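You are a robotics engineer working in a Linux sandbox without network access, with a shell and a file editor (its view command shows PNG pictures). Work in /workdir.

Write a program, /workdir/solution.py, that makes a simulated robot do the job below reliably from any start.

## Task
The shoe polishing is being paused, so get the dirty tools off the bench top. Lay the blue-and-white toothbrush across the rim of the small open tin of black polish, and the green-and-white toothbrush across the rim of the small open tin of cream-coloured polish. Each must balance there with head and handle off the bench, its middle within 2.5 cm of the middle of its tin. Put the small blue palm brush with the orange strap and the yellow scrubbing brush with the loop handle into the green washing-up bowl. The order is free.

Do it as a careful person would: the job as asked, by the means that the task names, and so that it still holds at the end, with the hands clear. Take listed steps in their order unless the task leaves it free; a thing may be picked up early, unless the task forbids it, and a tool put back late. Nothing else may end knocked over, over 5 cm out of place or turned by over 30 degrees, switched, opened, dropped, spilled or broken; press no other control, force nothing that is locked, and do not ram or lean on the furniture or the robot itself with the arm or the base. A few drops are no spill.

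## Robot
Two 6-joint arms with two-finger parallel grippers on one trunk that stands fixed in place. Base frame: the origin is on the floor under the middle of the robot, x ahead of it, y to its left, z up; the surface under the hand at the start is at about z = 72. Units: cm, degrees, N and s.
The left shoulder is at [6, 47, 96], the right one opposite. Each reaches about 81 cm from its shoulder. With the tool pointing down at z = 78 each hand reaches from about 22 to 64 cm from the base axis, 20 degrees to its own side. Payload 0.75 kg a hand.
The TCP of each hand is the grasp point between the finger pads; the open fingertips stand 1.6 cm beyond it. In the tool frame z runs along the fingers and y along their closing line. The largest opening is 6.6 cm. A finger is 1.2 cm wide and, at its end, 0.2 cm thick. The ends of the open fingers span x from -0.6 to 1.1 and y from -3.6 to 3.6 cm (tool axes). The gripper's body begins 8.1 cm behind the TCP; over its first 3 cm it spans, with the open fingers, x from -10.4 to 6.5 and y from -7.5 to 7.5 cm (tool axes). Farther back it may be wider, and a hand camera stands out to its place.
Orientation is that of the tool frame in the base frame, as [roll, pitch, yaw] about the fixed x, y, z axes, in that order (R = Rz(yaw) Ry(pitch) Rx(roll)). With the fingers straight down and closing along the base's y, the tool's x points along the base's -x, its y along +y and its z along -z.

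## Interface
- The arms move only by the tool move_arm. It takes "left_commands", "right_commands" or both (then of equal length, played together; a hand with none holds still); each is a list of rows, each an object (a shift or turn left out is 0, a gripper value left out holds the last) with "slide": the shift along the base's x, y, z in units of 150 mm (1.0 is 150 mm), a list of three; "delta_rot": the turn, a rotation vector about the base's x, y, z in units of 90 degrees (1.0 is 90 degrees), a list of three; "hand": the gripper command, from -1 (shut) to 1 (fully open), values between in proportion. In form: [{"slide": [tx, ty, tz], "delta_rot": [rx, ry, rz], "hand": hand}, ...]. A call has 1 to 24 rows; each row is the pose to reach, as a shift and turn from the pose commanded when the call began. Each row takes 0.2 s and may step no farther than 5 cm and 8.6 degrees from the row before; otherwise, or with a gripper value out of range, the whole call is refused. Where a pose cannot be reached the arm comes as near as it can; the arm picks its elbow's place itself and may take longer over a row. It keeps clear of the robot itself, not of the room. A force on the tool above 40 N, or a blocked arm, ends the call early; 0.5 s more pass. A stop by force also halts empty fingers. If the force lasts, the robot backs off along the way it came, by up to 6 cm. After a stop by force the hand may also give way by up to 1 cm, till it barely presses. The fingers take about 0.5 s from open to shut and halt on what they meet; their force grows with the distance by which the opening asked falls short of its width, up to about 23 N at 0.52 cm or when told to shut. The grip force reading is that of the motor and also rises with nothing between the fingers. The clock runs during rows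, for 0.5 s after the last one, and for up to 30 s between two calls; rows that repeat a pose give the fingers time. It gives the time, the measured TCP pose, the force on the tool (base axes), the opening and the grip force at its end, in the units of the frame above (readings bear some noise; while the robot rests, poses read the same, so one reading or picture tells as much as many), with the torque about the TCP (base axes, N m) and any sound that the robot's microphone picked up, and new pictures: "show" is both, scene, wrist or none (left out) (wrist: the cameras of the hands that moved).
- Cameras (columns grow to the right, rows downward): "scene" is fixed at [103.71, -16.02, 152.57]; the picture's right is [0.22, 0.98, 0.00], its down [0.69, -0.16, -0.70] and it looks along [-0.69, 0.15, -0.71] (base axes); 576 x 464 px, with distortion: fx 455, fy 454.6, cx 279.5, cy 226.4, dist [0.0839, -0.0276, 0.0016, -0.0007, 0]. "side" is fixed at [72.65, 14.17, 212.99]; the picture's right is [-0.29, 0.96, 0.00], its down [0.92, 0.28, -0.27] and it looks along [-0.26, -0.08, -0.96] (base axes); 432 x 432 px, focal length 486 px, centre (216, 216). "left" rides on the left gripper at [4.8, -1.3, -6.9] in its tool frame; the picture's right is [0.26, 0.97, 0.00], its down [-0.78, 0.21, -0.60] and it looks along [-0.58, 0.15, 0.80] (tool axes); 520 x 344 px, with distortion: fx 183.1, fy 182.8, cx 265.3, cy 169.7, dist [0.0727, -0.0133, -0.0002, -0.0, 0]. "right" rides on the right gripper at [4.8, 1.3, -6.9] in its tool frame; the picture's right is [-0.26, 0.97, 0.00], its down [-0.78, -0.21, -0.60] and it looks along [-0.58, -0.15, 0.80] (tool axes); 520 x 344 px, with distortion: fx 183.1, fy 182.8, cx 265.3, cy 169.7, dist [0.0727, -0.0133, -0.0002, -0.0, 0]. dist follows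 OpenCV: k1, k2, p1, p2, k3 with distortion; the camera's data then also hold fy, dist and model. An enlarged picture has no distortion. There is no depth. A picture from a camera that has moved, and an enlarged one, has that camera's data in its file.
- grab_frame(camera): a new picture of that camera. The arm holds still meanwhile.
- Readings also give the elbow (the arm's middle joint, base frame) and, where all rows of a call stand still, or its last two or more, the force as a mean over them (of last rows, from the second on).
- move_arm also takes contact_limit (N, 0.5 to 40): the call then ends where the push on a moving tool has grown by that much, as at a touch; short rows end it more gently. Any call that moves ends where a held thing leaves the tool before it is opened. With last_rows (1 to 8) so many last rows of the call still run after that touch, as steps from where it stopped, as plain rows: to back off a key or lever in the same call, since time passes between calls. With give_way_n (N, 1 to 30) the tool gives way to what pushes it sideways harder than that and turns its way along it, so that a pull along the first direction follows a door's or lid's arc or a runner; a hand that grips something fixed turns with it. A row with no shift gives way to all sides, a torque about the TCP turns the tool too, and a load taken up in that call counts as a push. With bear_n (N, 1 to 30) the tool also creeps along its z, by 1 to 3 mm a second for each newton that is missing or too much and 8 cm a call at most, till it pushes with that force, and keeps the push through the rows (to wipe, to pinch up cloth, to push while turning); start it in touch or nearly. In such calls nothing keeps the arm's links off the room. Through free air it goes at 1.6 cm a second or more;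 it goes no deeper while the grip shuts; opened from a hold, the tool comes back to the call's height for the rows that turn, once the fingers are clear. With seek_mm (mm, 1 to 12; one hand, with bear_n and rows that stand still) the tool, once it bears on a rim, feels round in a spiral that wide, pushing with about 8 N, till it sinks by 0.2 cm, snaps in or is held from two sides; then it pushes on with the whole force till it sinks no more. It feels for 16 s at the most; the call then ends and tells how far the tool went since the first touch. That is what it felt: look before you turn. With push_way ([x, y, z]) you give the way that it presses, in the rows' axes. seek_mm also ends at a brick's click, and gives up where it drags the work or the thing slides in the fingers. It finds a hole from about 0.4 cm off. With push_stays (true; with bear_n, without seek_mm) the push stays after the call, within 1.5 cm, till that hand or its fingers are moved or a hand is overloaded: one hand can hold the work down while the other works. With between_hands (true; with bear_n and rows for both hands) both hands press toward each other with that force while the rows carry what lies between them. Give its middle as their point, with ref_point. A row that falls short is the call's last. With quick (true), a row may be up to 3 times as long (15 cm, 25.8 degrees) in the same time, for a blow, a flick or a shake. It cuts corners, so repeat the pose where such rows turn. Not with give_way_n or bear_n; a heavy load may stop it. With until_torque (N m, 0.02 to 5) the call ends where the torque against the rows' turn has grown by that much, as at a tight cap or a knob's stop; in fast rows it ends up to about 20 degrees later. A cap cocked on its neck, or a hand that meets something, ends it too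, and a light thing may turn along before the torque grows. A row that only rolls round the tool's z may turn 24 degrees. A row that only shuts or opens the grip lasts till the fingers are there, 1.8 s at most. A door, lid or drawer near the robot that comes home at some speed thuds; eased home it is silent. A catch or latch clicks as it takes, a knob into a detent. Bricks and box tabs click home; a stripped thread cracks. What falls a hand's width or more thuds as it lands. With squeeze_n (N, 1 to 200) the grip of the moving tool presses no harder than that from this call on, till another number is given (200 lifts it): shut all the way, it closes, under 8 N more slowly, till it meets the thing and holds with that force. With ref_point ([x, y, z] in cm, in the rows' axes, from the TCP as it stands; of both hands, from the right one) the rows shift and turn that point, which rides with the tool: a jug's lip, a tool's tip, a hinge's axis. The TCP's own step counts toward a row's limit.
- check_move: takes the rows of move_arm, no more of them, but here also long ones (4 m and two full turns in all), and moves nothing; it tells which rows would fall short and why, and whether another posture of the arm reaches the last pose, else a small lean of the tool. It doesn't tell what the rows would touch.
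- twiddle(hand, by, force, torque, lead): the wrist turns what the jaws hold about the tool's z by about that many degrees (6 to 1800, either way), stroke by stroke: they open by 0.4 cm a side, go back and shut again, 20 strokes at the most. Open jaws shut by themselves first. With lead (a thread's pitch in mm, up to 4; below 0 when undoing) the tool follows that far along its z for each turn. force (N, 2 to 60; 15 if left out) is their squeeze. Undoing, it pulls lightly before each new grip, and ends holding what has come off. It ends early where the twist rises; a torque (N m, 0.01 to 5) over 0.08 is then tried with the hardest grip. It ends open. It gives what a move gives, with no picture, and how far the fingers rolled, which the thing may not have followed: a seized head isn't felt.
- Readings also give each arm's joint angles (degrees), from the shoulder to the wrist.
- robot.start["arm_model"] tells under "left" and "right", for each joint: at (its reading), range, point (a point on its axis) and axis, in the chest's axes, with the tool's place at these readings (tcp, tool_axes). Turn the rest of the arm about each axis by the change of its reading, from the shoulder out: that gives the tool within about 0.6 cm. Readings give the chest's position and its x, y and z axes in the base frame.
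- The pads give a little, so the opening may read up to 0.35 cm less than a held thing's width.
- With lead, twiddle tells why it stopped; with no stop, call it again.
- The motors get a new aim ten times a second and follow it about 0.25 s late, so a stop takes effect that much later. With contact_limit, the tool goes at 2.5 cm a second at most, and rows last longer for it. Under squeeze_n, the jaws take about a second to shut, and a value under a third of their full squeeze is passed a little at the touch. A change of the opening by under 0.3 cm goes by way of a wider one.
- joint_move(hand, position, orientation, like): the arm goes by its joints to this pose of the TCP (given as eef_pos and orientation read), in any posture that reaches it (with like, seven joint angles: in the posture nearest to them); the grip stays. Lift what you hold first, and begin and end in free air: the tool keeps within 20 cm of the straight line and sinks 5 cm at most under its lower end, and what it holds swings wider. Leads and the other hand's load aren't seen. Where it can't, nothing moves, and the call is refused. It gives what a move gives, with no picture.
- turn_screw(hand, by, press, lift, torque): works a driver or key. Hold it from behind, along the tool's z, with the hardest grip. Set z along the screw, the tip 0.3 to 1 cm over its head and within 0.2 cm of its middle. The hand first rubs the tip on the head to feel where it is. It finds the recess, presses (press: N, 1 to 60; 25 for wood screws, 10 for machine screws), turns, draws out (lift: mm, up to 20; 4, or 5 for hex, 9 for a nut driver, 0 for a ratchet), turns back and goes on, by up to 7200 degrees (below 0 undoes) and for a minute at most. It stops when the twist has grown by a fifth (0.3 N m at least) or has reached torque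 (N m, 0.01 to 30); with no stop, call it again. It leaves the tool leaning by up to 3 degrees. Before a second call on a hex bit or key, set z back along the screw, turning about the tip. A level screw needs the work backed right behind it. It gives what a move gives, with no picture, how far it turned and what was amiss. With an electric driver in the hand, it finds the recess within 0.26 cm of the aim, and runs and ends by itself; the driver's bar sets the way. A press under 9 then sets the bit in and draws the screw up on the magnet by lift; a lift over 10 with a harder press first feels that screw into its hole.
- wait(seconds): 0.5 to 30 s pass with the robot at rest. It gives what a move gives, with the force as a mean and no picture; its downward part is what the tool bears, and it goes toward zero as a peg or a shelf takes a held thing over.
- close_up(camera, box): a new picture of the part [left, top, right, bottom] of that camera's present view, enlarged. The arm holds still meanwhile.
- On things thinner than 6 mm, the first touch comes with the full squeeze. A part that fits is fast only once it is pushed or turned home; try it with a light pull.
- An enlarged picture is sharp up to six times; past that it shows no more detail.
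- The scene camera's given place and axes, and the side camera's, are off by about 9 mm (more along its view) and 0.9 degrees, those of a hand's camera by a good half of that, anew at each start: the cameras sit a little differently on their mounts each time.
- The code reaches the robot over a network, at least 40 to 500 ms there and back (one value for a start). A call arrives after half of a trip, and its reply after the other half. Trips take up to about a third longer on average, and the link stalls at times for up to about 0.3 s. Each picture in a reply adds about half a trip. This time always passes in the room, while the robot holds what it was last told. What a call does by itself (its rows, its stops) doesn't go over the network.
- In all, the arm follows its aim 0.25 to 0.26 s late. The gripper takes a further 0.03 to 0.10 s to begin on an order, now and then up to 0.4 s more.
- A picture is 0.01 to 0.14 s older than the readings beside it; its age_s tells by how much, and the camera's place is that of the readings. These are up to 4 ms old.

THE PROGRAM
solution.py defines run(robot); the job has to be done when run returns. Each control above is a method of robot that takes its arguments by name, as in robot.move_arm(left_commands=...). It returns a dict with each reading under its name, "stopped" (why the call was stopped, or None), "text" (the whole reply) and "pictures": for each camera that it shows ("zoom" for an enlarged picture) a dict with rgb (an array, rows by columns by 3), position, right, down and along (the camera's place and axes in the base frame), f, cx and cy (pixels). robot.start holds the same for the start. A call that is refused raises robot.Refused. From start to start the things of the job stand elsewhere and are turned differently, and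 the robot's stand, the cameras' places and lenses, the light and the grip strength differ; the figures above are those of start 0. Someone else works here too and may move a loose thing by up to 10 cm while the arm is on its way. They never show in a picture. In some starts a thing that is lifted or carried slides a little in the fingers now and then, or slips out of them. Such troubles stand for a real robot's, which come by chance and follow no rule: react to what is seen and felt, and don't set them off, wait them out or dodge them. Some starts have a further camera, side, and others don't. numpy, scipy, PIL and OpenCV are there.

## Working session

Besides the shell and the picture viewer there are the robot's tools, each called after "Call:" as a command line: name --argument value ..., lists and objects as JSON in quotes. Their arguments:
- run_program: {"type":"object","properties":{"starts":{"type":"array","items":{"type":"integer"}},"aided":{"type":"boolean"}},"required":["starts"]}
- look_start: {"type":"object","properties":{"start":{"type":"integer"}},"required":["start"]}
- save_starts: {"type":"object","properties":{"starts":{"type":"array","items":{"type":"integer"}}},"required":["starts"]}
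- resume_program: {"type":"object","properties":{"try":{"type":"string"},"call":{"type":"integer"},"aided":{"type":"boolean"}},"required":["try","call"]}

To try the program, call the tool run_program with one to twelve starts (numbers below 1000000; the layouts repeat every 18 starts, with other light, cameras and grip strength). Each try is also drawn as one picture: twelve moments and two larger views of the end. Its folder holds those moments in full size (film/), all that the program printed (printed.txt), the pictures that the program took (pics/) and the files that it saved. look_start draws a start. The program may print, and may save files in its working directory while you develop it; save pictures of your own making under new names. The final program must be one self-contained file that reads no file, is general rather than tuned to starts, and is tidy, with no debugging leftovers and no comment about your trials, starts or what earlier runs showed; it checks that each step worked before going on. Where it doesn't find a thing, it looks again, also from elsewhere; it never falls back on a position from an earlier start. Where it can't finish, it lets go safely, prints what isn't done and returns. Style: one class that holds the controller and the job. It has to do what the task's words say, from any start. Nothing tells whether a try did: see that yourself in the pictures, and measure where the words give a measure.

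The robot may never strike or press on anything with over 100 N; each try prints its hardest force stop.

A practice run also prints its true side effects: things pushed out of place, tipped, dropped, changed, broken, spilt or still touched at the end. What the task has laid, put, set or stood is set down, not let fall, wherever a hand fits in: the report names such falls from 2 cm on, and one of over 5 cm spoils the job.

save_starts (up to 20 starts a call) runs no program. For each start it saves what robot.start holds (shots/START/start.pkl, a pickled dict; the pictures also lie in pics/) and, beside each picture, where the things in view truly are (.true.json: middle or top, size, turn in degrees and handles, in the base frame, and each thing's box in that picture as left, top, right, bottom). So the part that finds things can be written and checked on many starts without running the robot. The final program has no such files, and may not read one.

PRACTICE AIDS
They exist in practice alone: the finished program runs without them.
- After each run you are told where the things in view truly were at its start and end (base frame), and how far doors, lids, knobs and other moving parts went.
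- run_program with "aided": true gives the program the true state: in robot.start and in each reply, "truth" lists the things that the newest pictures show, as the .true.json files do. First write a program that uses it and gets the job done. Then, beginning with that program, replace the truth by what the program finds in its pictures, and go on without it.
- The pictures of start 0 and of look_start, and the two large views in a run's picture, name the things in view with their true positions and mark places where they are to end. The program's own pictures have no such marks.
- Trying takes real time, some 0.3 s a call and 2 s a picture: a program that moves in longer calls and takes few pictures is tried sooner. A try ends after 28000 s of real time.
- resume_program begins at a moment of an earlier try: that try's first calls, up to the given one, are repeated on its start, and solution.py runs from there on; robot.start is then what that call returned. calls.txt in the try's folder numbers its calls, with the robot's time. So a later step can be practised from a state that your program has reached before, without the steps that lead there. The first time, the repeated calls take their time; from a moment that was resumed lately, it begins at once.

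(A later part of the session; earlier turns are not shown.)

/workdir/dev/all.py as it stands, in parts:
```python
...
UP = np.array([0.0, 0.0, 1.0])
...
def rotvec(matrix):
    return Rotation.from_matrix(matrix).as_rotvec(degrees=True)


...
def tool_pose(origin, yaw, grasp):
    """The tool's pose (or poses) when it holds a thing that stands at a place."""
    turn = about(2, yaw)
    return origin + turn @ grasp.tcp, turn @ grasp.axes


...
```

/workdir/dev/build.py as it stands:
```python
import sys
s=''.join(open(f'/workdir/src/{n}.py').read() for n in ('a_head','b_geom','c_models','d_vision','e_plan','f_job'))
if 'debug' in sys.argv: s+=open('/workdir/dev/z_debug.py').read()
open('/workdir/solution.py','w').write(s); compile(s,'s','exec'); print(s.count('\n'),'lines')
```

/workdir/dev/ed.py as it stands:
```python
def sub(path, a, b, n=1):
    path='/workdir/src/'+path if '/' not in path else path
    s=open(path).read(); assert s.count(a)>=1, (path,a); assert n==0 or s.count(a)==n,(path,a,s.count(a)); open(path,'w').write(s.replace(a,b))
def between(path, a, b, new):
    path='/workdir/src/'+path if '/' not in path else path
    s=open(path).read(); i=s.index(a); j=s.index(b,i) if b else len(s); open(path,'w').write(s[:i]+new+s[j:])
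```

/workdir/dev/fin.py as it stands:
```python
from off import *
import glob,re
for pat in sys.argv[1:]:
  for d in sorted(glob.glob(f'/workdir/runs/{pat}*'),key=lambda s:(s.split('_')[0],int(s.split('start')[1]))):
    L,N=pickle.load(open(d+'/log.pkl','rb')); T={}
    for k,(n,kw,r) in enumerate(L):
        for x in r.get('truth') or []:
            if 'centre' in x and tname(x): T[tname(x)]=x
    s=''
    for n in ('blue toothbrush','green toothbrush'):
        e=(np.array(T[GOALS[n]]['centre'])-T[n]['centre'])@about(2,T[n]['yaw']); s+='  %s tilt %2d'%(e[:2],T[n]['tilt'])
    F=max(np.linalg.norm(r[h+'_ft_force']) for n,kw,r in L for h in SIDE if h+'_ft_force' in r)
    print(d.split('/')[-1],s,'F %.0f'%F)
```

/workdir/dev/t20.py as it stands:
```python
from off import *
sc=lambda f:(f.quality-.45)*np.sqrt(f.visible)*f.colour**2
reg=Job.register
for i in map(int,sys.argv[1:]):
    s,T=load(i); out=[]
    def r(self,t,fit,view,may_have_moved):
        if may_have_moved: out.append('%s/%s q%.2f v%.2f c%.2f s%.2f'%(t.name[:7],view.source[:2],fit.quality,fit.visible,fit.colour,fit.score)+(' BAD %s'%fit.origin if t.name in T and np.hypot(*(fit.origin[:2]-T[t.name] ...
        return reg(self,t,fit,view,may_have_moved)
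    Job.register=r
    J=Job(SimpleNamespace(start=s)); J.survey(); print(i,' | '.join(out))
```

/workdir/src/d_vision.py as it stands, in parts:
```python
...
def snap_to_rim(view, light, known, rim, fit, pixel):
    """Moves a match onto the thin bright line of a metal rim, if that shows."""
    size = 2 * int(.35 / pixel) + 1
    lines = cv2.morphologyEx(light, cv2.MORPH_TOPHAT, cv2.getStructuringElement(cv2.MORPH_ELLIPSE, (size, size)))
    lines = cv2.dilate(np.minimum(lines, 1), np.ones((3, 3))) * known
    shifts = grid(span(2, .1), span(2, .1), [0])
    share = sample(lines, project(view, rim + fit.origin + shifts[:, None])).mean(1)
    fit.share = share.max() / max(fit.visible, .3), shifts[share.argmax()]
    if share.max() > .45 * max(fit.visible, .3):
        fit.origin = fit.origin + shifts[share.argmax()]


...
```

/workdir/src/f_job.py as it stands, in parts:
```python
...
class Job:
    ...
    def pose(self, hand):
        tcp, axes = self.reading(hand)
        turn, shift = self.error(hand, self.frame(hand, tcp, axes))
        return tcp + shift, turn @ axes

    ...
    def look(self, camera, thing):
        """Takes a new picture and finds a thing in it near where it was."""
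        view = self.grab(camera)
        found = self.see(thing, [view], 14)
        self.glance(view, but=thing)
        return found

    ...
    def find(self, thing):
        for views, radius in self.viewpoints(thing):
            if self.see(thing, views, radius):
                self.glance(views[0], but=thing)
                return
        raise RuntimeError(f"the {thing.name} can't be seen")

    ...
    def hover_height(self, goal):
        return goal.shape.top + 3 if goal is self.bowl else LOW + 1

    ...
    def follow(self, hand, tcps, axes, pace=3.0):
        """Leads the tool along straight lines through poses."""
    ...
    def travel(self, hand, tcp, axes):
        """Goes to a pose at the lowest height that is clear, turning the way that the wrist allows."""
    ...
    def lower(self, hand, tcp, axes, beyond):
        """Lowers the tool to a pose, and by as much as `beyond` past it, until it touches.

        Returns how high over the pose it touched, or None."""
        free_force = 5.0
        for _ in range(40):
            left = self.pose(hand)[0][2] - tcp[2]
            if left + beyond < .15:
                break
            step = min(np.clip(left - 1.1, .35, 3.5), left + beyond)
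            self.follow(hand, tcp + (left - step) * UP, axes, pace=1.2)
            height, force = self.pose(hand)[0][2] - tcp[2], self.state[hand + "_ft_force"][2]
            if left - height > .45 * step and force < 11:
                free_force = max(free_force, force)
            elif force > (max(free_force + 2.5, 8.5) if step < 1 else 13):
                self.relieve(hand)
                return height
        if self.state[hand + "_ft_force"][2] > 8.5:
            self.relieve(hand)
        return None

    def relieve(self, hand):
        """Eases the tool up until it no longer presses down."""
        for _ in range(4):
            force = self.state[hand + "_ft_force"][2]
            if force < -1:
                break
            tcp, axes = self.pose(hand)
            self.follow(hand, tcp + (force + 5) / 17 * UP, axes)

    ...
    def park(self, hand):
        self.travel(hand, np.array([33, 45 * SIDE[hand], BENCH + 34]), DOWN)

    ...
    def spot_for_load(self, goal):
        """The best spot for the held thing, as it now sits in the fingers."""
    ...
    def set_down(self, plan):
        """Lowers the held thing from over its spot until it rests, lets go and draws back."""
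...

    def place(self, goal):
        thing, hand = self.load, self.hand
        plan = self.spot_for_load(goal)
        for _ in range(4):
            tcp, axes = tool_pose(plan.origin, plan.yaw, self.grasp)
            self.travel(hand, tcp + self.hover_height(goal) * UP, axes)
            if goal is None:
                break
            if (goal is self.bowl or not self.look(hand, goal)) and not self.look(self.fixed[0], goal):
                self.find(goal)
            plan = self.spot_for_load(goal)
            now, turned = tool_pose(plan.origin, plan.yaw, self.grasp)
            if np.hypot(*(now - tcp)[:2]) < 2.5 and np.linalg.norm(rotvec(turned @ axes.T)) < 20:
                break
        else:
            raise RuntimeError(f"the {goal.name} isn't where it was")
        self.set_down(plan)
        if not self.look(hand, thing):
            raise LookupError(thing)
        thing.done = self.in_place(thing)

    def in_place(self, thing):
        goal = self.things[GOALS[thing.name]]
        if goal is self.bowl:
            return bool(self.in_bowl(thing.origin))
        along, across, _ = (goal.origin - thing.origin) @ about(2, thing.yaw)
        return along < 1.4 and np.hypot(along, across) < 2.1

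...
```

View /workdir/dev/a.png

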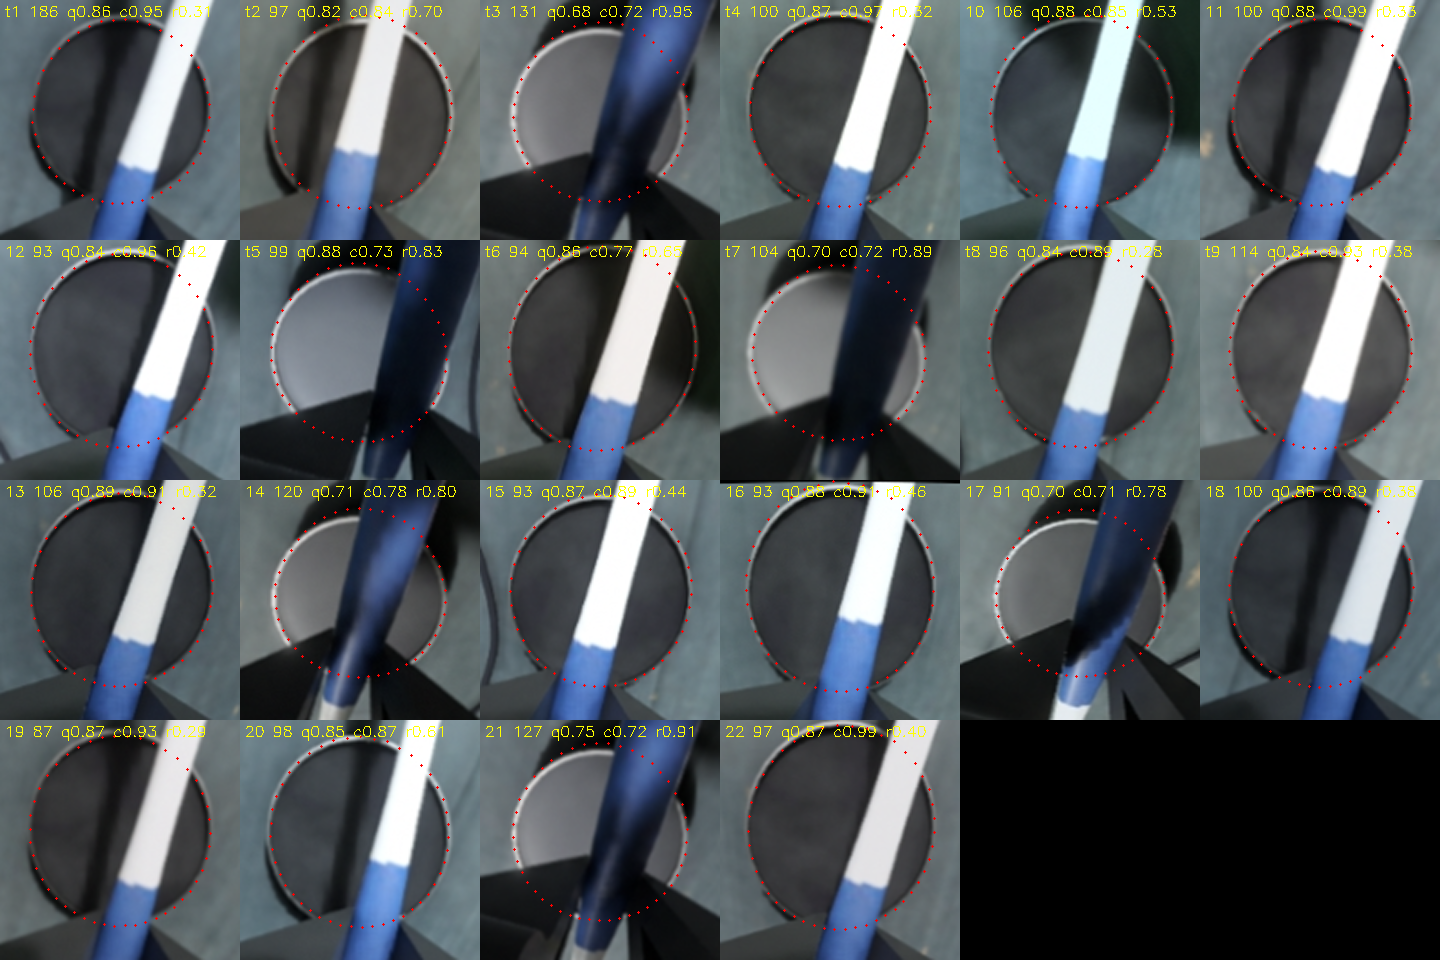

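```bash
cd /workdir/dev && python3 - <<'EOF'
from ed import *
sub('d_vision.py','''    fit.share = share.max() / max(fit.visible, .3), shifts[share.argmax()]
    if share.max() > .45 *''','''    if share.max() > .6 *''')
between('f_job.py','        free_force = 5.0\n','    def relieve(','''        free_force, pressed = 5.0, 0
        for _ in range(40):
            now = self.pose(hand)[0]
            left = now[2] - tcp[2]
            if left + beyond < .15:
                break
            step = min(np.clip(left - 1.1, .35, 3.5), left + beyond)
            self.follow(hand, now - step * UP if pressed else tcp + (left - step) * UP, axes, pace=1.2)
            height, force = self.pose(hand)[0][2] - tcp[2], self.state[hand + "_ft_force"][2]
            stalled = left - height < .45 * step
            pressed = pressed + 1 if stalled and force > 7 else 0
            if not stalled and force < 11:
                free_force = max(free_force, force)
            elif force > (max(free_force + 2.5, 8.5) if step < 1 else 13) or pressed > 2:
                self.relieve(hand)
                return height
        if self.state[hand + "_ft_force"][2] > 8.5:
            self.relieve(hand)
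        return None

''')
between('f_job.py','    def place(self, goal):','    def in_place(','''    def carry(self, goal):
        """Brings the held thing over its spot, and looks there whether the goal is where it was."""
        hand, found_anew = self.hand, False
        plan = self.spot_for_load(goal)
        for _ in range(5):
            tcp, axes = tool_pose(plan.origin, plan.yaw, self.grasp)
            self.travel(hand, tcp + self.hover_height(goal) * UP, axes)
            if goal is None:
                return plan
            cameras = self.fixed if goal is self.bowl else [hand] + self.fixed
            sure = any(self.look(camera, goal) for camera in cameras) or found_anew
            if not sure:
                self.park(hand)
                self.find(goal)
                found_anew = True
            plan = self.spot_for_load(goal)
            now, turned = tool_pose(plan.origin, plan.yaw, self.grasp)
            if sure and np.hypot(*(now - tcp)[:2]) < 2.5 and np.linalg.norm(rotvec(turned @ axes.T)) < 20:
                return plan
        raise RuntimeError(f"the {goal.name} isn't where it was")

    def place(self, goal):
        thing = self.load
        self.set_down(self.carry(goal))
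        if not self.look(self.hand, thing):
            raise LookupError(thing)
        thing.done = self.in_place(thing)

''')
EOF
cd /workdir && python3 dev/build.py debug; cd dev; export OMP_NUM_THREADS=1; python3 t20.py $(seq 0 17) | tail -20 | cut -c1-200
```

```text
1373 lines
0 bowl/sc q0.83 v1.00 c1.00 s0.38 | scrubbi/sc q0.93 v1.00 c0.99 s0.48 | palm br/sc q0.81 v1.00 c1.00 s0.36 | blue to/sc q0.88 v1.00 c1.00 s0.43 | green t/sc q0.77 v1.00 c0.80 s0.26 | black t/sc q0.77
1 bowl/sc q0.79 v1.00 c1.00 s0.34 | scrubbi/sc q0.92 v1.00 c1.00 s0.47 | palm br/sc q0.87 v1.00 c1.00 s0.42 | blue to/sc q0.88 v1.00 c1.00 s0.43 | green t/sc q0.78 v1.00 c0.84 s0.27 | black t/sc q0.81
2 spray b/sc q0.66 v1.00 c0.79 s0.16 | bowl/sc q0.67 v1.00 c1.00 s0.22 | scrubbi/sc q0.86 v0.86 c0.94 s0.33 | palm br/sc q0.87 v1.00 c0.99 s0.41 | blue to/sc q0.86 v1.00 c1.00 s0.41 | green t/sc q0.73
3 bowl/sc q0.79 v1.00 c1.00 s0.34 | scrubbi/sc q0.93 v1.00 c1.00 s0.47 | palm br/sc q0.85 v1.00 c1.00 s0.40 | blue to/sc q0.87 v1.00 c1.00 s0.42 | green t/sc q0.80 v1.00 c0.84 s0.29 | black t/sc q0.80
4 bowl/sc q0.85 v1.00 c1.00 s0.40 | scrubbi/sc q0.96 v1.00 c1.00 s0.51 | palm br/sc q0.87 v1.00 c1.00 s0.42 | blue to/sc q0.86 v1.00 c1.00 s0.41 | green t/sc q0.83 v1.00 c0.98 s0.37 | black t/sc q0.77
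5 bowl/sc q0.69 v1.00 c1.00 s0.24 | scrubbi/sc q0.90 v1.00 c0.99 s0.45 | palm br/sc q0.85 v1.00 c1.00 s0.40 | blue to/sc q0.86 v1.00 c1.00 s0.41 | green t/sc q0.73 v1.00 c0.87 s0.24 | black t/sc q0.83
6 spray b/sc q0.67 v0.89 c0.63 s0.12 | bowl/sc q0.82 v1.00 c1.00 s0.37 | scrubbi/sc q0.95 v1.00 c0.99 s0.49 | palm br/sc q0.85 v1.00 c1.00 s0.40 | blue to/sc q0.89 v1.00 c1.00 s0.44 | green t/sc q0.82
7 bowl/sc q0.80 v1.00 c1.00 s0.35 | scrubbi/sc q0.93 v1.00 c0.99 s0.48 | palm br/sc q0.81 v1.00 c1.00 s0.36 | blue to/sc q0.88 v1.00 c1.00 s0.43 | green t/sc q0.81 v1.00 c0.98 s0.35 | black t/sc q0.77
8 bowl/sc q0.78 v1.00 c1.00 s0.33 | scrubbi/sc q0.87 v1.00 c0.91 s0.38 | palm br/sc q0.82 v1.00 c0.99 s0.37 | blue to/sc q0.86 v1.00 c1.00 s0.41 | green t/sc q0.73 v1.00 c0.86 s0.24 | black t/sc q0.76
9 bowl/sc q0.69 v1.00 c1.00 s0.24 | scrubbi/sc q0.84 v0.84 c0.98 s0.32 | palm br/sc q0.85 v1.00 c0.98 s0.39 | blue to/sc q0.89 v1.00 c1.00 s0.44 | green t/sc q0.72 v1.00 c0.99 s0.27 | black t/sc q0.82
10 bowl/sc q0.84 v1.00 c1.00 s0.39 | scrubbi/sc q0.94 v1.00 c1.00 s0.49 | palm br/sc q0.86 v0.70 c0.98 s0.29 | blue to/sc q0.85 v0.87 c1.00 s0.35 | green t/sc q0.86 v1.00 c1.00 s0.41 | black t/sc q0.8
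11 bowl/sc q0.90 v1.00 c1.00 s0.45 | scrubbi/sc q0.97 v1.00 c1.00 s0.52 | palm br/sc q0.84 v1.00 c1.00 s0.39 | blue to/sc q0.87 v0.82 c1.00 s0.35 | green t/sc q0.85 v1.00 c1.00 s0.40 | black t/sc q0.8
12 bowl/sc q0.81 v1.00 c1.00 s0.36 | scrubbi/sc q0.96 v1.00 c0.99 s0.51 | palm br/sc q0.84 v1.00 c1.00 s0.39 | blue to/sc q0.86 v0.97 c1.00 s0.40 | green t/sc q0.86 v1.00 c1.00 s0.41 | black t/sc q0.7
13 bowl/sc q0.78 v1.00 c1.00 s0.33 | scrubbi/sc q0.90 v1.00 c0.99 s0.45 | palm br/sc q0.84 v1.00 c1.00 s0.39 | blue to/sc q0.90 v1.00 c1.00 s0.45 | green t/sc q0.74 v1.00 c0.86 s0.25 | black t/sc q0.8
14 bowl/sc q0.83 v1.00 c1.00 s0.38 | scrubbi/sc q0.92 v1.00 c1.00 s0.47 | palm br/sc q0.85 v1.00 c1.00 s0.40 | blue to/sc q0.87 v1.00 c1.00 s0.42 | green t/sc q0.78 v1.00 c0.78 s0.26 | black t/sc q0.8
15 bowl/sc q0.81 v1.00 c1.00 s0.36 | scrubbi/sc q0.95 v1.00 c1.00 s0.50 | palm br/sc q0.86 v1.00 c1.00 s0.41 | blue to/sc q0.87 v1.00 c1.00 s0.42 | green t/sc q0.78 v1.00 c0.87 s0.29 | black t/sc q0.7
16 spray b/sc q0.68 v0.77 c0.63 s0.11 | bowl/sc q0.80 v1.00 c1.00 s0.35 | scrubbi/sc q0.93 v1.00 c1.00 s0.48 | palm br/sc q0.71 v0.71 c0.80 s0.15 | blue to/sc q0.84 v1.00 c1.00 s0.39 | green t/sc q0.7
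17 spray b/sc q0.56 v1.00 c0.79 s0.09 | bowl/sc q0.80 v0.76 c1.00 s0.27 | scrubbi/sc q0.89 v1.00 c0.98 s0.43 | palm br/sc q0.68 v1.00 c1.00 s0.23 | blue to/sc q0.88 v1.00 c1.00 s0.43 | green t/sc q0.7
```

Call:
run_program --starts '[13,14,23,24,25,26,27,28,29,30,31,32]' --aided true

```text
start 13: the program ran to its end; ended at 247 s after 172 calls; force stops 0; side effects: none; picture: runs/009_start13/film.png
truly, at the start (base frame, cm): toothbrush middle [46.6, 43.5, 72.8], turned -90.0 degrees; tin of black polish middle [56.8, 36.9, 73.0], turned -128.0 degrees; toothbrush middle [45.7, -28.7, 72.8], turned -90.0 degrees; tin of clear polish middle [60.9, -22.1, 73.0], turned 171.0 degrees; blue palm brush middle [31.1, 29.6, 73.4], turned 81.0 degrees; washing up bowl middle [43.1, 3.2, 79.5], turned -15.0 degrees; scrubbing brush middle [33.6, -33.8, 76.2], turned 137.0 degrees; shoe cleaner spray trigger middle [61.0, -43.1, 90.0], turned to -0.0 degrees (shut 0.0, open 20.0)
truly, at the end (base frame, cm): toothbrush middle [56.7, 36.7, 74.8], turned -100.0 degrees; tin of black polish middle [56.8, 36.9, 73.0], turned -128.0 degrees; toothbrush middle [59.8, -22.7, 74.8], turned -140.0 degrees; tin of clear polish middle [60.9, -22.1, 73.0], turned 171.0 degrees; blue palm brush middle [45.2, 0.5, 73.8], turned 106.0 degrees; washing up bowl middle [43.0, 3.1, 79.5], turned -15.0 degrees; scrubbing brush middle [38.9, 3.0, 76.6], turned -104.0 degrees; shoe cleaner spray trigger middle [61.0, -43.1, 90.0], turned to -0.0 degrees (shut 0.0, open 20.0); shoe cleaner spray middle [62.0, -46.0, 83.2], turned -70.0 degrees
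truly, parts that move: shoe cleaner spray trigger turns from 0 (shut) to 20 (open) degrees: -0 at the start, -0 to -0 on the way, -0 at the end
!! #91 pick LookupError blue toothbrush
REVIEW []

start 14: the program ran to its end; ended at 237 s after 162 calls; force stops 0; side effects: none; picture: runs/009_start14/film.png
truly, at the start (base frame, cm): toothbrush middle [46.7, 35.2, 72.8], turned -90.0 degrees; tin of black polish middle [54.5, 40.7, 73.0], turned 146.0 degrees; toothbrush middle [51.3, -30.9, 72.8], turned -90.0 degrees; tin of clear polish middle [65.8, -20.4, 73.0], turned -128.0 degrees; blue palm brush middle [34.4, 24.4, 73.4], turned 102.0 degrees; washing up bowl middle [39.7, -1.0, 79.5], turned -178.0 degrees; scrubbing brush middle [38.8, -31.9, 76.2], turned -50.0 degrees
truly, at the end (base frame, cm): toothbrush middle [54.1, 40.3, 74.8], turned -89.0 degrees; tin of black polish middle [54.7, 40.7, 73.0], turned 146.0 degrees; toothbrush middle [66.6, -21.0, 74.8], turned 20.0 degrees; tin of clear polish middle [65.8, -20.4, 73.0], turned -128.0 degrees; blue palm brush middle [33.3, -2.9, 73.8], turned 62.0 degrees; washing up bowl middle [39.6, -1.2, 79.5], turned -178.0 degrees; scrubbing brush middle [42.7, -2.6, 76.6], turned 61.0 degrees; shoe cleaner spray trigger middle [61.0, -48.1, 90.0], turned to -0.0 degrees (shut 0.0, open 20.0); shoe cleaner spray middle [62.0, -51.0, 83.2], turned -70.0 degrees
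truly, parts that move: shoe cleaner spray trigger turns from 0 (shut) to 20 (open) degrees: -0 at the start, -0 to -0 on the way, -0 at the end
REVIEW []

start 23: the program ran to its end; ended at 301 s after 201 calls; force stops 0; side effects: none; picture: runs/009_start23/film.png
truly, at the start (base frame, cm): toothbrush middle [38.7, 36.4, 72.8], turned -90.0 degrees; tin of black polish middle [53.9, 32.6, 73.0], turned 97.0 degrees; toothbrush middle [47.1, -29.5, 72.8], turned -90.0 degrees; tin of clear polish middle [57.9, -24.6, 73.0], turned -96.0 degrees; blue palm brush middle [31.9, 40.2, 73.4], turned -43.0 degrees; washing up bowl middle [41.9, -0.6, 79.5], turned 84.0 degrees; scrubbing brush middle [31.7, -38.5, 76.2], turned 44.0 degrees
truly, at the end (base frame, cm): toothbrush middle [53.2, 32.2, 74.8], turned -92.0 degrees; tin of black polish middle [54.0, 32.6, 73.0], turned 97.0 degrees; toothbrush middle [57.7, -25.3, 74.8], turned -101.0 degrees; tin of clear polish middle [57.7, -24.6, 73.0], turned -96.0 degrees; blue palm brush middle [40.0, 3.5, 73.8], turned -159.0 degrees; washing up bowl middle [41.9, -0.6, 79.5], turned 84.0 degrees; scrubbing brush middle [40.9, -5.6, 76.6], turned 38.0 degrees; shoe cleaner spray trigger middle [56.0, -48.1, 90.0], turned to -0.0 degrees (shut 0.0, open 20.0); shoe cleaner spray middle [57.0, -51.0, 83.2], turned -70.0 degrees; sponge middle [60.0, -40.0, 73.6]
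truly, parts that move: shoe cleaner spray trigger turns from 0 (shut) to 20 (open) degrees: -0 at the start, -0 to -0 on the way, -0 at the end
!! #84 pick RuntimeError the blue toothbrush slipped out of the fingers
!! #134 pick RuntimeError the green toothbrush slipped out of the fingers
!! #156 pick RuntimeError the green toothbrush slipped out of the fingers
REVIEW []

start 24: the program ran to its end; ended at 255 s after 168 calls; force stops 0; side effects: none; picture: runs/009_start24/film.png
truly, at the start (base frame, cm): toothbrush middle [40.0, 34.9, 72.8], turned -90.0 degrees; tin of black polish middle [49.7, 24.9, 73.0], turned -149.0 degrees; toothbrush middle [40.7, -40.8, 72.8], turned -90.0 degrees; tin of clear polish middle [65.1, -23.4, 73.0], turned -32.0 degrees; blue palm brush middle [33.7, 32.4, 73.4], turned -55.0 degrees; washing up bowl middle [40.0, 0.0, 79.5], turned -90.0 degrees; scrubbing brush middle [29.2, -28.4, 76.2], turned -151.0 degrees
truly, at the end (base frame, cm): toothbrush middle [48.9, 24.4, 74.8], turned -91.0 degrees; tin of black polish middle [49.7, 24.9, 73.0], turned -149.0 degrees; toothbrush middle [66.3, -23.8, 74.8], turned 0.0 degrees; tin of clear polish middle [65.0, -23.5, 73.0], turned -32.0 degrees; blue palm brush middle [39.1, 5.9, 73.8], turned -60.0 degrees; washing up bowl middle [40.0, 0.0, 79.5], turned -90.0 degrees; scrubbing brush middle [40.3, -5.2, 76.6], turned -148.0 degrees; shoe cleaner spray trigger middle [56.0, -48.1, 90.0], turned to -0.0 degrees (shut 0.0, open 20.0); shoe cleaner spray middle [57.0, -51.0, 83.2], turned -70.0 degrees; sponge middle [60.0, -40.0, 73.6]
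truly, parts that move: shoe cleaner spray trigger turns from 0 (shut) to 20 (open) degrees: -0 at the start, -0 to -0 on the way, -0 at the end
!! #125 pick RuntimeError the green toothbrush slipped out of the fingers
REVIEW []

start 25: the program ran to its end; ended at 238 s after 154 calls; force stops 0; side effects: none; picture: runs/009_start25/film.png
truly, at the start (base frame, cm): toothbrush middle [41.0, 34.7, 72.8], turned -90.0 degrees; tin of black polish middle [49.0, 32.5, 73.0], turned 2.0 degrees; toothbrush middle [46.8, -28.7, 72.8], turned -90.0 degrees; tin of clear polish middle [60.7, -22.6, 73.0], turned 101.0 degrees; blue palm brush middle [27.3, 35.0, 73.4], turned 147.0 degrees; washing up bowl middle [38.0, 2.0, 79.5], turned 15.0 degrees; scrubbing brush middle [30.4, -43.1, 76.2], turned -22.0 degrees
truly, at the end (base frame, cm): toothbrush middle [48.7, 32.3, 74.8], turned -90.0 degrees; tin of black polish middle [49.0, 32.5, 73.0], turned 2.0 degrees; toothbrush middle [60.2, -23.1, 74.8], turned -131.0 degrees; tin of clear polish middle [60.7, -22.6, 73.0], turned 102.0 degrees; blue palm brush middle [43.5, 1.4, 73.8], turned -15.0 degrees; washing up bowl middle [38.0, 2.0, 79.5], turned 15.0 degrees; scrubbing brush middle [33.0, 1.4, 76.6], turned 61.0 degrees; shoe cleaner spray trigger middle [55.9, -48.1, 90.0], turned to -0.0 degrees (shut 0.0, open 20.0); shoe cleaner spray middle [57.0, -51.0, 83.2], turned -70.0 degrees; sponge middle [60.0, -40.0, 73.6]
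truly, parts that move: shoe cleaner spray trigger turns from 0 (shut) to 20 (open) degrees: -0 at the start, -0 to -0 on the way, -0 at the end
!! #46 pick RuntimeError the scrubbing brush has moved
REVIEW []

start 26: the program ran to its end; ended at 214 s after 139 calls; force stops 0; side effects: none; picture: runs/009_start26/film.png
truly, at the start (base frame, cm): toothbrush middle [36.9, 43.8, 72.8], turned -90.0 degrees; tin of black polish middle [52.6, 36.2, 73.0], turned -59.0 degrees; toothbrush middle [40.7, -37.1, 72.8], turned -90.0 degrees; tin of clear polish middle [49.0, -20.8, 73.0], turned -65.0 degrees; blue palm brush middle [27.9, 35.2, 73.4], turned 151.0 degrees; washing up bowl middle [36.8, 5.5, 79.5], turned -179.0 degrees; scrubbing brush middle [31.6, -36.4, 76.2], turned -91.0 degrees
truly, at the end (base frame, cm): toothbrush middle [51.9, 36.0, 74.8], turned -100.0 degrees; tin of black polish middle [52.5, 36.2, 73.0], turned -59.0 degrees; toothbrush middle [48.7, -21.2, 74.8], turned -80.0 degrees; tin of clear polish middle [49.1, -20.7, 73.0], turned -66.0 degrees; blue palm brush middle [44.3, 5.5, 73.8], turned 2.0 degrees; washing up bowl middle [36.8, 5.5, 79.5], turned -179.0 degrees; scrubbing brush middle [32.2, 5.2, 76.6], turned 46.0 degrees; shoe cleaner spray trigger middle [55.9, -43.1, 90.0], turned to -0.0 degrees (shut 0.0, open 20.0); shoe cleaner spray middle [57.0, -46.0, 83.2], turned -70.0 degrees; sponge middle [60.0, -35.0, 73.6]
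truly, parts that move: shoe cleaner spray trigger turns from 0 (shut) to 20 (open) degrees: -0 at the start, -0 to -0 on the way, -0 at the end
REVIEW []

start 27: the program ran to its end; ended at 259 s after 174 calls; force stops 0; side effects: none; picture: runs/009_start27/film.png
truly, at the start (base frame, cm): toothbrush middle [45.1, 39.1, 72.8], turned -90.0 degrees; tin of black polish middle [52.0, 32.4, 73.0], turned 114.0 degrees; toothbrush middle [45.2, -28.7, 72.8], turned -90.0 degrees; tin of clear polish middle [62.4, -22.4, 73.0], turned 163.0 degrees; blue palm brush middle [36.8, 33.3, 73.4], turned 20.0 degrees; washing up bowl middle [38.2, 3.2, 79.5], turned -168.0 degrees; scrubbing brush middle [32.2, -23.1, 76.2], turned 168.0 degrees
truly, at the end (base frame, cm): toothbrush middle [51.3, 31.6, 74.8], turned -98.0 degrees; tin of black polish middle [52.1, 32.4, 73.0], turned 114.0 degrees; toothbrush middle [63.3, -22.6, 74.8], turned -2.0 degrees; tin of clear polish middle [62.2, -22.5, 73.0], turned 164.0 degrees; blue palm brush middle [44.1, 1.9, 73.8], turned -18.0 degrees; washing up bowl middle [38.2, 3.2, 79.5], turned -168.0 degrees; scrubbing brush middle [33.4, 2.0, 76.6], turned -125.0 degrees; shoe cleaner spray trigger middle [56.0, -48.1, 90.0], turned to -0.0 degrees (shut 0.0, open 20.0); shoe cleaner spray middle [57.0, -51.0, 83.2], turned -70.0 degrees; sponge middle [60.0, -40.0, 73.6]
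truly, parts that move: shoe cleaner spray trigger turns from 0 (shut) to 20 (open) degrees: -0 at the start, -0 to -0 on the way, -0 at the end
!! #93 place RuntimeError the blue toothbrush slipped out of the fingers
REVIEW []

start 28: the program ran to its end; ended at 253 s after 163 calls; force stops 0; side effects: none; picture: runs/009_start28/film.png
truly, at the start (base frame, cm): toothbrush middle [38.8, 35.0, 72.8], turned -90.0 degrees; tin of black polish middle [52.1, 21.1, 73.0], turned -49.0 degrees; toothbrush middle [50.7, -40.7, 72.8], turned -90.0 degrees; tin of clear polish middle [61.6, -22.5, 73.0], turned 26.0 degrees; blue palm brush middle [29.0, 31.4, 73.4], turned 171.0 degrees; washing up bowl middle [38.4, -0.1, 79.5], turned 178.0 degrees; scrubbing brush middle [44.0, -34.7, 76.2], turned -99.0 degrees; bamboo lacing stick middle [62.0, 12.5, 72.2], turned 65.0 degrees
truly, at the end (base frame, cm): toothbrush middle [51.9, 20.2, 74.8], turned -68.0 degrees; tin of black polish middle [52.2, 21.1, 73.0], turned -49.0 degrees; toothbrush middle [62.0, -22.9, 74.8], turned -9.0 degrees; tin of clear polish middle [61.5, -22.6, 73.0], turned 27.0 degrees; blue palm brush middle [32.1, -0.3, 73.8], turned -152.0 degrees; washing up bowl middle [38.4, -0.1, 79.5], turned 178.0 degrees; scrubbing brush middle [41.0, -0.7, 76.6], turned 59.0 degrees; shoe cleaner spray trigger middle [55.9, -53.1, 90.0], turned to -0.0 degrees (shut 0.0, open 20.0); shoe cleaner spray middle [57.0, -56.0, 83.2], turned -70.0 degrees; sponge middle [60.0, -45.0, 73.6]
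truly, parts that move: shoe cleaner spray trigger turns from 0 (shut) to 20 (open) degrees: -0 at the start, -0 to -0 on the way, -0 at the end
!! #85 pick RuntimeError the blue toothbrush has moved
REVIEW []

start 29: the program ran to its end; ended at 243 s after 146 calls; force stops 0; side effects: none; picture: runs/009_start29/film.png
truly, at the start (base frame, cm): toothbrush middle [44.3, 29.3, 72.8], turned -90.0 degrees; tin of black polish middle [57.4, 34.7, 73.0], turned -51.0 degrees; toothbrush middle [43.4, -39.3, 72.8], turned -90.0 degrees; tin of clear polish middle [57.4, -35.0, 73.0], turned 178.0 degrees; blue palm brush middle [31.0, 31.7, 73.4], turned -50.0 degrees; washing up bowl middle [45.6, -4.1, 79.5], turned 96.0 degrees; scrubbing brush middle [31.4, -47.7, 76.2], turned -96.0 degrees
truly, at the end (base frame, cm): toothbrush middle [56.8, 34.3, 74.8], turned -80.0 degrees; tin of black polish middle [57.1, 34.7, 73.0], turned -52.0 degrees; toothbrush middle [57.2, -35.6, 74.8], turned -100.0 degrees; tin of clear polish middle [57.4, -34.9, 73.0], turned 179.0 degrees; blue palm brush middle [44.4, -3.7, 73.8], turned -20.0 degrees; washing up bowl middle [45.6, -4.1, 79.5], turned 96.0 degrees; scrubbing brush middle [45.6, -10.7, 76.6], turned -21.0 degrees; shoe cleaner spray trigger middle [61.0, -53.1, 90.0], turned to -0.0 degrees (shut 0.0, open 20.0); shoe cleaner spray middle [62.0, -56.0, 83.2], turned -70.0 degrees
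truly, parts that move: shoe cleaner spray trigger turns from 0 (shut) to 20 (open) degrees: -0 at the start, -0 to -0 on the way, -0 at the end
REVIEW []

start 30: the program ran to its end; ended at 265 s after 147 calls; force stops 0; side effects: none; picture: runs/009_start30/film.png
truly, at the start (base frame, cm): toothbrush middle [40.7, 38.9, 72.8], turned -90.0 degrees; tin of black polish middle [49.0, 31.2, 73.0], turned -99.0 degrees; toothbrush middle [45.2, -25.1, 72.8], turned -90.0 degrees; tin of clear polish middle [58.4, -14.8, 73.0], turned -6.0 degrees; blue palm brush middle [30.3, 36.8, 73.4], turned 59.0 degrees; washing up bowl middle [36.7, 3.9, 79.5], turned 95.0 degrees; scrubbing brush middle [28.8, -38.2, 76.2], turned 179.0 degrees; bamboo lacing stick middle [57.0, 22.5, 72.2], turned 65.0 degrees
truly, at the end (base frame, cm): toothbrush middle [48.3, 30.5, 74.8], turned -99.0 degrees; tin of black polish middle [49.0, 31.2, 73.0], turned -99.0 degrees; toothbrush middle [57.4, -15.2, 74.8], turned -160.0 degrees; tin of clear polish middle [58.4, -14.8, 73.0], turned -6.0 degrees; blue palm brush middle [34.5, 8.1, 73.8], turned 35.0 degrees; washing up bowl middle [36.7, 3.9, 79.5], turned 95.0 degrees; scrubbing brush middle [36.7, 0.0, 76.6], turned -131.0 degrees; shoe cleaner spray trigger middle [50.9, -43.1, 90.0], turned to -0.0 degrees (shut 0.0, open 20.0); shoe cleaner spray middle [52.0, -46.0, 83.2], turned -70.0 degrees; sponge middle [55.0, -35.0, 73.6]
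truly, parts that move: shoe cleaner spray trigger turns from 0 (shut) to 20 (open) degrees: -0 at the start, -0 to -0 on the way, -0 at the end
REVIEW []

start 31: the program ran to its end; ended at 263 s after 160 calls; force stops 0; side effects: none; picture: runs/009_start31/film.png
truly, at the start (base frame, cm): toothbrush middle [46.6, 43.5, 72.8], turned -90.0 degrees; tin of black polish middle [56.8, 36.9, 73.0], turned -128.0 degrees; toothbrush middle [45.7, -28.7, 72.8], turned -90.0 degrees; tin of clear polish middle [60.9, -22.1, 73.0], turned 171.0 degrees; blue palm brush middle [31.1, 29.6, 73.4], turned 81.0 degrees; washing up bowl middle [43.1, 3.2, 79.5], turned -15.0 degrees; scrubbing brush middle [33.6, -33.8, 76.2], turned 137.0 degrees
truly, at the end (base frame, cm): toothbrush middle [56.0, 36.5, 74.8], turned -101.0 degrees; tin of black polish middle [56.5, 36.9, 73.0], turned -126.0 degrees; toothbrush middle [60.0, -22.4, 74.8], turned -150.0 degrees; tin of clear polish middle [60.9, -22.1, 73.0], turned 171.0 degrees; blue palm brush middle [45.2, 0.7, 73.8], turned 105.0 degrees; washing up bowl middle [43.1, 3.2, 79.5], turned -15.0 degrees; scrubbing brush middle [37.2, 4.4, 76.6], turned 106.0 degrees; shoe cleaner spray trigger middle [60.9, -43.1, 90.0], turned to -0.0 degrees (shut 0.0, open 20.0); shoe cleaner spray middle [62.0, -46.0, 83.2], turned -70.0 degrees
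truly, parts that move: shoe cleaner spray trigger turns from 0 (shut) to 20 (open) degrees: -0 at the start, -0 to -0 on the way, -0 at the end
REVIEW []

start 32: the program ran to its end; ended at 243 s after 162 calls; force stops 0; side effects: none; picture: runs/009_start32/film.png
truly, at the start (base frame, cm): toothbrush middle [46.7, 35.2, 72.8], turned -90.0 degrees; tin of black polish middle [54.5, 40.7, 73.0], turned 146.0 degrees; toothbrush middle [51.3, -30.9, 72.8], turned -90.0 degrees; tin of clear polish middle [65.8, -20.4, 73.0], turned -128.0 degrees; blue palm brush middle [34.4, 24.4, 73.4], turned 102.0 degrees; washing up bowl middle [39.7, -1.0, 79.5], turned -178.0 degrees; scrubbing brush middle [38.8, -31.9, 76.2], turned -50.0 degrees
truly, at the end (base frame, cm): toothbrush middle [54.4, 40.0, 74.8], turned -89.0 degrees; tin of black polish middle [54.7, 40.7, 73.0], turned 145.0 degrees; toothbrush middle [66.4, -21.3, 74.8], turned 20.0 degrees; tin of clear polish middle [65.8, -20.3, 73.0], turned -128.0 degrees; blue palm brush middle [43.6, -2.5, 73.8], turned 125.0 degrees; washing up bowl middle [39.7, -1.0, 79.5], turned -178.0 degrees; scrubbing brush middle [35.5, -2.3, 76.6], turned -118.0 degrees; shoe cleaner spray trigger middle [61.0, -48.1, 90.0], turned to -0.0 degrees (shut 0.0, open 20.0); shoe cleaner spray middle [62.0, -51.0, 83.2], turned -70.0 degrees
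truly, parts that move: shoe cleaner spray trigger turns from 0 (shut) to 20 (open) degrees: -0 at the start, -0 to -0 on the way, -0 at the end
REVIEW []
```

```bash
cd /workdir/runs && for a in 23:84 23:134 23:156 24:125 27:93; do s=${a%:*}; n=${a#*:}; echo "--- $a"; grep -n -B9 -A7 "^!! #$n " 009_start$s/dbg.txt | cut -d- -f2- | cut -c1-170; done; cd ../dev; python3 fin.py 009
```

```text
--- 23:84
      #77 t137.8 l n3 d[-0.06  0.47  0.  ] ->[38.67, 39.16, 77.56] F[5.7, -1.2, 5.2] w3.79 
      #78 t139.5 l n5 d[ 0.03 -0.03 -2.83] ->[38.54, 39.22, 74.68] F[0.2, -1.2, 5.8] w3.79 
      #79 t140.8 l n3 d[ 0.17 -0.1  -0.35] ->[38.76, 39.07, 74.35] F[-4.7, -0.5, 2.9] w3.79 
      #80 t142.0 l n3 d[-0.05  0.05 -0.35] ->[38.49, 39.25, 73.88] F[-6.9, 0.8, 3.7] w3.79 
      #81 t143.3 l n3 d[ 0.22 -0.13 -0.35] ->[38.52, 39.27, 73.67] F[-8.9, 3.2, 11.2] w3.74 
      #82 t144.7 l n3 d[0.   0.   0.95] ->[38.26, 39.28, 73.71] F[-2.2, 0.5, -5.5] w3.80 
  #82 touch 0.04093970316408502
      #83 t145.9 l n2 d[0 0 0] ->[38.27, 39.29, 73.72] F[1.5, 1.3, 0.0] w1.31 
      #84 t147.6 l n5 d[0. 0. 4.] ->[38.2, 39.28, 77.43] F[2.2, 0.5, -10.0] w0.00 
109:!! #84 pick RuntimeError the blue toothbrush slipped out of the fingers
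      #85 t148.8 l n2 d[0 0 0] ->[38.11, 39.25, 77.47] F[-3.0, 0.6, -8.6] w2.41 
      #86 t150.5 l n5 d[0. 0. 4.] ->[38.2, 39.23, 81.34] F[-0.7, -0.3, -10.4] w2.41 
PLAN blue toothbrush left black tin cost 0.0 take 0.0 [-1.9  0.   1.6] [ 0.  0. -1.] [53.74 32.87 74.  ] 270
      #87 t151.8 l n2 d[0 0 0] ->[38.19, 39.21, 81.41] F[-2.3, -0.2, -8.3] w3.80 
      #88 t153.3 l n4 d[ 0.43 -0.09  5.22] ->[38.66, 39.05, 86.47] F[-1.7, 0.8, -9.9] w3.80 
  #89 seen left blue toothbrush [38.38 37.35 72.  ] 272 q0.84 v0.77 c1.00  err [0.08 0.55] 2 tilt 0 z [72.0, 73.7] [ 3.54 -1.56 -4.23  0.07 -0.05 -0.03]
      #90 t155.7 l n5 d[-0.4   0.26 -8.84] ->[39.08, 39.1, 79.04] F[4.4, -1.1, 5.2] w3.80 
--- 23:134
      #127 t208.2 r n4 d[ 0.18  0.07 -2.07] ->[47.89, -28.38, 75.82] F[2.9, 2.2, 5.1] w3.78 
      #128 t209.7 r n4 d[-0.54 -0.14 -1.07] ->[47.16, -28.59, 74.48] F[-11.1, -2.7, 4.2] w3.78 
      #129 t210.9 r n3 d[ 0.19  0.08 -0.35] ->[47.09, -28.6, 74.15] F[-11.3, -4.9, 6.4] w3.78 
      #130 t212.2 r n3 d[ 0.26  0.09 -0.35] ->[47.46, -28.58, 73.76] F[-12.1, -4.9, 6.2] w3.78 
      #131 t213.5 r n3 d[-0.11  0.07 -0.35] ->[47.5, -28.55, 73.68] F[-12.2, -5.9, 10.2] w3.70 
      #132 t214.7 r n3 d[ 0.   -0.    0.89] ->[47.47, -28.54, 73.69] F[0.4, -1.9, -2.5] w3.79 
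  #132 touch 0.031052733156911927
      #133 t216.0 r n2 d[0 0 0] ->[47.31, -28.56, 73.7] F[-4.0, -2.0, 0.4] w1.23 
      #134 t217.6 r n5 d[ 0. -0.  4.] ->[46.97, -28.64, 76.56] F[1.3, -0.1, -9.2] w0.00 
170:!! #134 pick RuntimeError the green toothbrush slipped out of the fingers
      #135 t218.9 r n2 d[0 0 0] ->[46.94, -28.65, 76.61] F[0.4, -0.4, -9.4] w2.40 
      #136 t220.6 r n5 d[ 0. -0.  4.] ->[47.04, -28.59, 80.45] F[-0.7, 0.0, -8.8] w2.40 
PLAN green toothbrush right cream tin cost 0.1 take 0.1 [-1.14  0.    1.62] [-0.14  0.   -0.99] [ 58.27 -25.    74.  ] 260
      #137 t221.8 r n2 d[0 0 0] ->[47.09, -28.57, 80.57] F[6.8, 2.6, -7.6] w3.83 
      #138 t223.6 r n5 d[-0.12 -1.28  5.99] ->[47.28, -29.62, 86.69] F[5.3, 2.8, -7.6] w3.83 
  #139 seen right green toothbrush [ 47.   -29.21  72.  ] -90 q0.82 v0.99 c1.00  err [0.6  0.09] 1 tilt 11 z [71.9, 73.8] [-0.72 -0.28 -2.26  0.17  0.12 -0.03]
      #140 t226.1 r n6 d[-0.39  1.41 -9.05] ->[47.22, -28.34, 79.44] F[-0.6, -1.2, 5.7] w3.83 
--- 23:156
      #149 t237.2 r n3 d[ 0.14  0.08 -0.35] ->[46.54, -28.45, 73.95] F[-11.3, -5.9, 5.9] w3.83 
      #150 t238.5 r n3 d[ 0.22  0.03 -0.35] ->[46.83, -28.38, 73.68] F[-7.0, -1.7, 7.9] w3.76 
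      #151 t239.7 r n3 d[-0.07 -0.03 -0.35] ->[46.88, -28.35, 73.66] F[-13.0, -6.7, 11.3] w3.73 
      #152 t241.0 r n3 d[ 0.   -0.    0.96] ->[46.8, -28.36, 73.69] F[-1.5, -0.5, -0.3] w3.81 
      #153 t242.2 r n3 d[ 0.   -0.    0.28] ->[46.7, -28.38, 73.7] F[0.4, 0.9, -3.0] w3.81 
  #153 touch 0.020482217338511077
      #154 t243.5 r n2 d[0 0 0] ->[46.67, -28.35, 73.71] F[4.5, 3.0, 0.0] w1.24 
      #155 t245.2 r n5 d[ 0. -0.  4.] ->[46.44, -28.38, 76.84] F[8.1, 4.2, -8.9] w1.24 
      #156 t246.4 r n3 d[0.23 0.03 0.87] ->[46.68, -28.47, 77.69] F[7.7, 3.4, -9.0] w0.01 
195:!! #156 pick RuntimeError the green toothbrush slipped out of the fingers
      #157 t247.7 r n2 d[0 0 0] ->[46.69, -28.48, 77.72] F[6.4, 1.9, -8.7] w2.41 
      #158 t249.3 r n5 d[ 0. -0.  4.] ->[46.55, -28.5, 81.52] F[0.5, -0.1, -9.2] w2.41 
PLAN green toothbrush right cream tin cost 0.1 take 0.1 [-1.14  0.    1.62] [-0.14  0.   -0.99] [ 58.2  -25.11  74.  ] 260
      #159 t250.7 r n2 d[0 0 0] ->[46.68, -28.45, 81.75] F[1.1, -0.5, -7.6] w3.80 
      #160 t252.1 r n4 d[ 0.1  -1.34  4.8 ] ->[46.87, -29.6, 86.39] F[-1.2, 1.7, -9.5] w3.80 
  #161 seen right green toothbrush [ 47.33 -28.95  72.  ] -94 q0.83 v0.96 c1.00  err [0.44 0.05] 1 tilt 0 z [72.0, 73.7] [-0.96 -0.01 -1.92  0.19  0.13 -0.02]
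      #162 t254.4 r n5 d[ 0.42  1.61 -8.75] ->[47.86, -28.13, 79.61] F[4.0, 0.9, 5.1] w3.80 
--- 24:125
      #118 t190.2 r n3 d[ 0.12  0.01 -0.35] ->[40.92, -38.03, 74.58] F[-4.2, 0.7, 6.1] w3.83 
      #119 t191.4 r n3 d[-0.04 -0.16 -0.35] ->[40.73, -38.26, 74.18] F[-7.7, -2.4, 5.7] w3.83 
      #120 t192.6 r n3 d[ 0.15  0.07 -0.35] ->[40.83, -38.26, 73.74] F[-9.1, -3.5, 6.6] w3.83 
      #121 t193.8 r n3 d[ 0.05  0.07 -0.35] ->[40.94, -38.26, 73.45] F[-8.2, -2.9, 10.6] w3.73 
      #122 t195.1 r n3 d[-0.06  0.07 -0.35] ->[40.97, -38.25, 73.42] F[-6.9, -2.3, 16.4] w3.70 
      #123 t196.3 r n3 d[0.   0.   1.26] ->[40.87, -38.25, 73.46] F[0.1, -1.4, -4.4] w3.85 
  #123 touch -0.19862680829413648
      #124 t197.5 r n2 d[0 0 0] ->[40.8, -38.22, 73.47] F[4.0, 2.1, 0.4] w1.24 
      #125 t199.1 r n5 d[0. 0. 4.] ->[40.56, -38.32, 76.81] F[7.5, 2.5, -10.5] w0.00 
158:!! #125 pick RuntimeError the green toothbrush slipped out of the fingers
      #126 t200.3 r n2 d[0 0 0] ->[40.54, -38.3, 76.84] F[7.6, 2.0, -10.9] w2.38 
      #127 t202.0 r n5 d[0. 0. 4.] ->[40.55, -38.29, 80.76] F[0.3, 0.7, -9.3] w2.38 
PLAN green toothbrush right cream tin cost 1.7 take 0.4 [-2.21  0.    1.61] [ 0.28 -0.   -0.96] [ 66.15 -23.49  74.  ] 0
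      #128 t203.2 r n2 d[0 0 0] ->[40.58, -38.28, 80.8] F[3.1, 0.7, -9.1] w3.81 
      #129 t204.9 r n5 d[0.02 2.45 5.47] ->[40.79, -35.92, 86.24] F[0.4, -0.3, -9.3] w3.81 
  #130 seen right green toothbrush [ 40.76 -40.5   72.  ] -90 q0.87 v0.89 c0.95  err [ 0.46 -0.  ] 0 tilt 11 z [71.9, 73.8] [-0.98  2.08 -0.01 -0.12 -0.44 -0.01]
      #131 t207.2 r n5 d[-0.1  -1.92 -8.62] ->[41.12, -37.41, 79.2] F[3.0, 2.0, 4.3] w3.81 
--- 27:93
      #88 t148.0 l n3 d[ 0.03  0.05 -0.35] ->[45.04, 41.48, 73.61] F[-11.3, 2.3, 7.7] w3.72 
      #89 t149.2 l n3 d[ 0.05  0.02 -0.35] ->[45.1, 41.5, 73.58] F[-11.1, 1.7, 16.8] w3.62 
      #90 t150.4 l n3 d[-0.   -0.    1.28] ->[44.79, 41.51, 73.64] F[-1.0, 0.2, -4.6] w3.81 
  #90 touch -0.04436762786167492
      #91 t151.6 l n2 d[0 0 0] ->[44.78, 41.52, 73.66] F[-4.6, 0.2, -0.2] w1.30 
      #92 t153.2 l n5 d[-0. -0.  4.] ->[44.59, 41.58, 76.98] F[2.3, -1.4, -9.6] w1.30 
  picked, width 1.3
  spot cost 0.0 [52.34 31.81 74.  ] 260
      #93 t154.9 l n5 d[-0. -0.  4.] ->[44.64, 41.59, 80.89] F[-1.9, -0.1, -8.6] w0.00 
120:!! #93 place RuntimeError the blue toothbrush slipped out of the fingers
      #94 t156.1 l n2 d[0 0 0] ->[44.64, 41.57, 80.94] F[-1.2, -1.3, -8.3] w2.40 
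      #95 t157.7 l n5 d[-0. -0.  4.] ->[44.82, 41.55, 84.86] F[-1.1, 0.2, -9.1] w2.40 
PLAN blue toothbrush left black tin cost 0.0 take 0.0 [-1.9  0.   1.6] [ 0.  0. -1.] [52.34 31.81 74.  ] 260
      #96 t158.9 l n2 d[0 0 0] ->[44.91, 41.45, 85.03] F[7.1, -1.8, -5.7] w3.77 
      #97 t160.1 l n3 d[0.02 0.11 1.59] ->[45.29, 41.5, 86.66] F[11.0, -2.8, -6.6] w3.77 
  #98 seen left blue toothbrush [44.97 40.57 72.  ] -91 q0.87 v0.87 c1.00  err [0.17 0.27] -2 tilt 0 z [72.0, 73.7] [-1.76 -2.84  4.73  0.29 -0.16 -0.02]
      #99 t162.3 l n6 d[-0.55  1.16 -9.04] ->[44.98, 42.6, 79.02] F[3.1, -1.5, 5.6] w3.77 
009_start13   [-0.21  0.06] tilt  4  [-1.23  0.25] tilt  4 F 32
009_start14   [-0.39  0.61] tilt  4  [-0.55  0.84] tilt  4 F 36
009_start23   [-0.43  0.79] tilt  4  [-0.69 -0.13] tilt  4 F 35
009_start24   [-0.51  0.79] tilt  4  [-1.3  0.3] tilt 16 F 29
009_start25   [-0.2  0.3] tilt  4  [-0.71  0.05] tilt  4 F 34
009_start26   [-0.3   0.56] tilt  4  [-0.42  0.48] tilt  4 F 35
009_start27   [-0.9   0.68] tilt 16  [-1.1   0.06] tilt  4 F 30
009_start28   [-0.72  0.62] tilt  4  [-0.54  0.22] tilt  4 F 36
009_start29   [-0.34  0.36] tilt  4  [-0.72  0.08] tilt  4 F 34
009_start30   [-0.8   0.58] tilt  4  [-1.08 -0.03] tilt  4 F 30
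009_start31   [-0.49  0.41] tilt 16  [-0.93  0.19] tilt  4 F 34
009_start32   [-0.69  0.31] tilt  4  [-0.22  1.14] tilt  4 F 36
```

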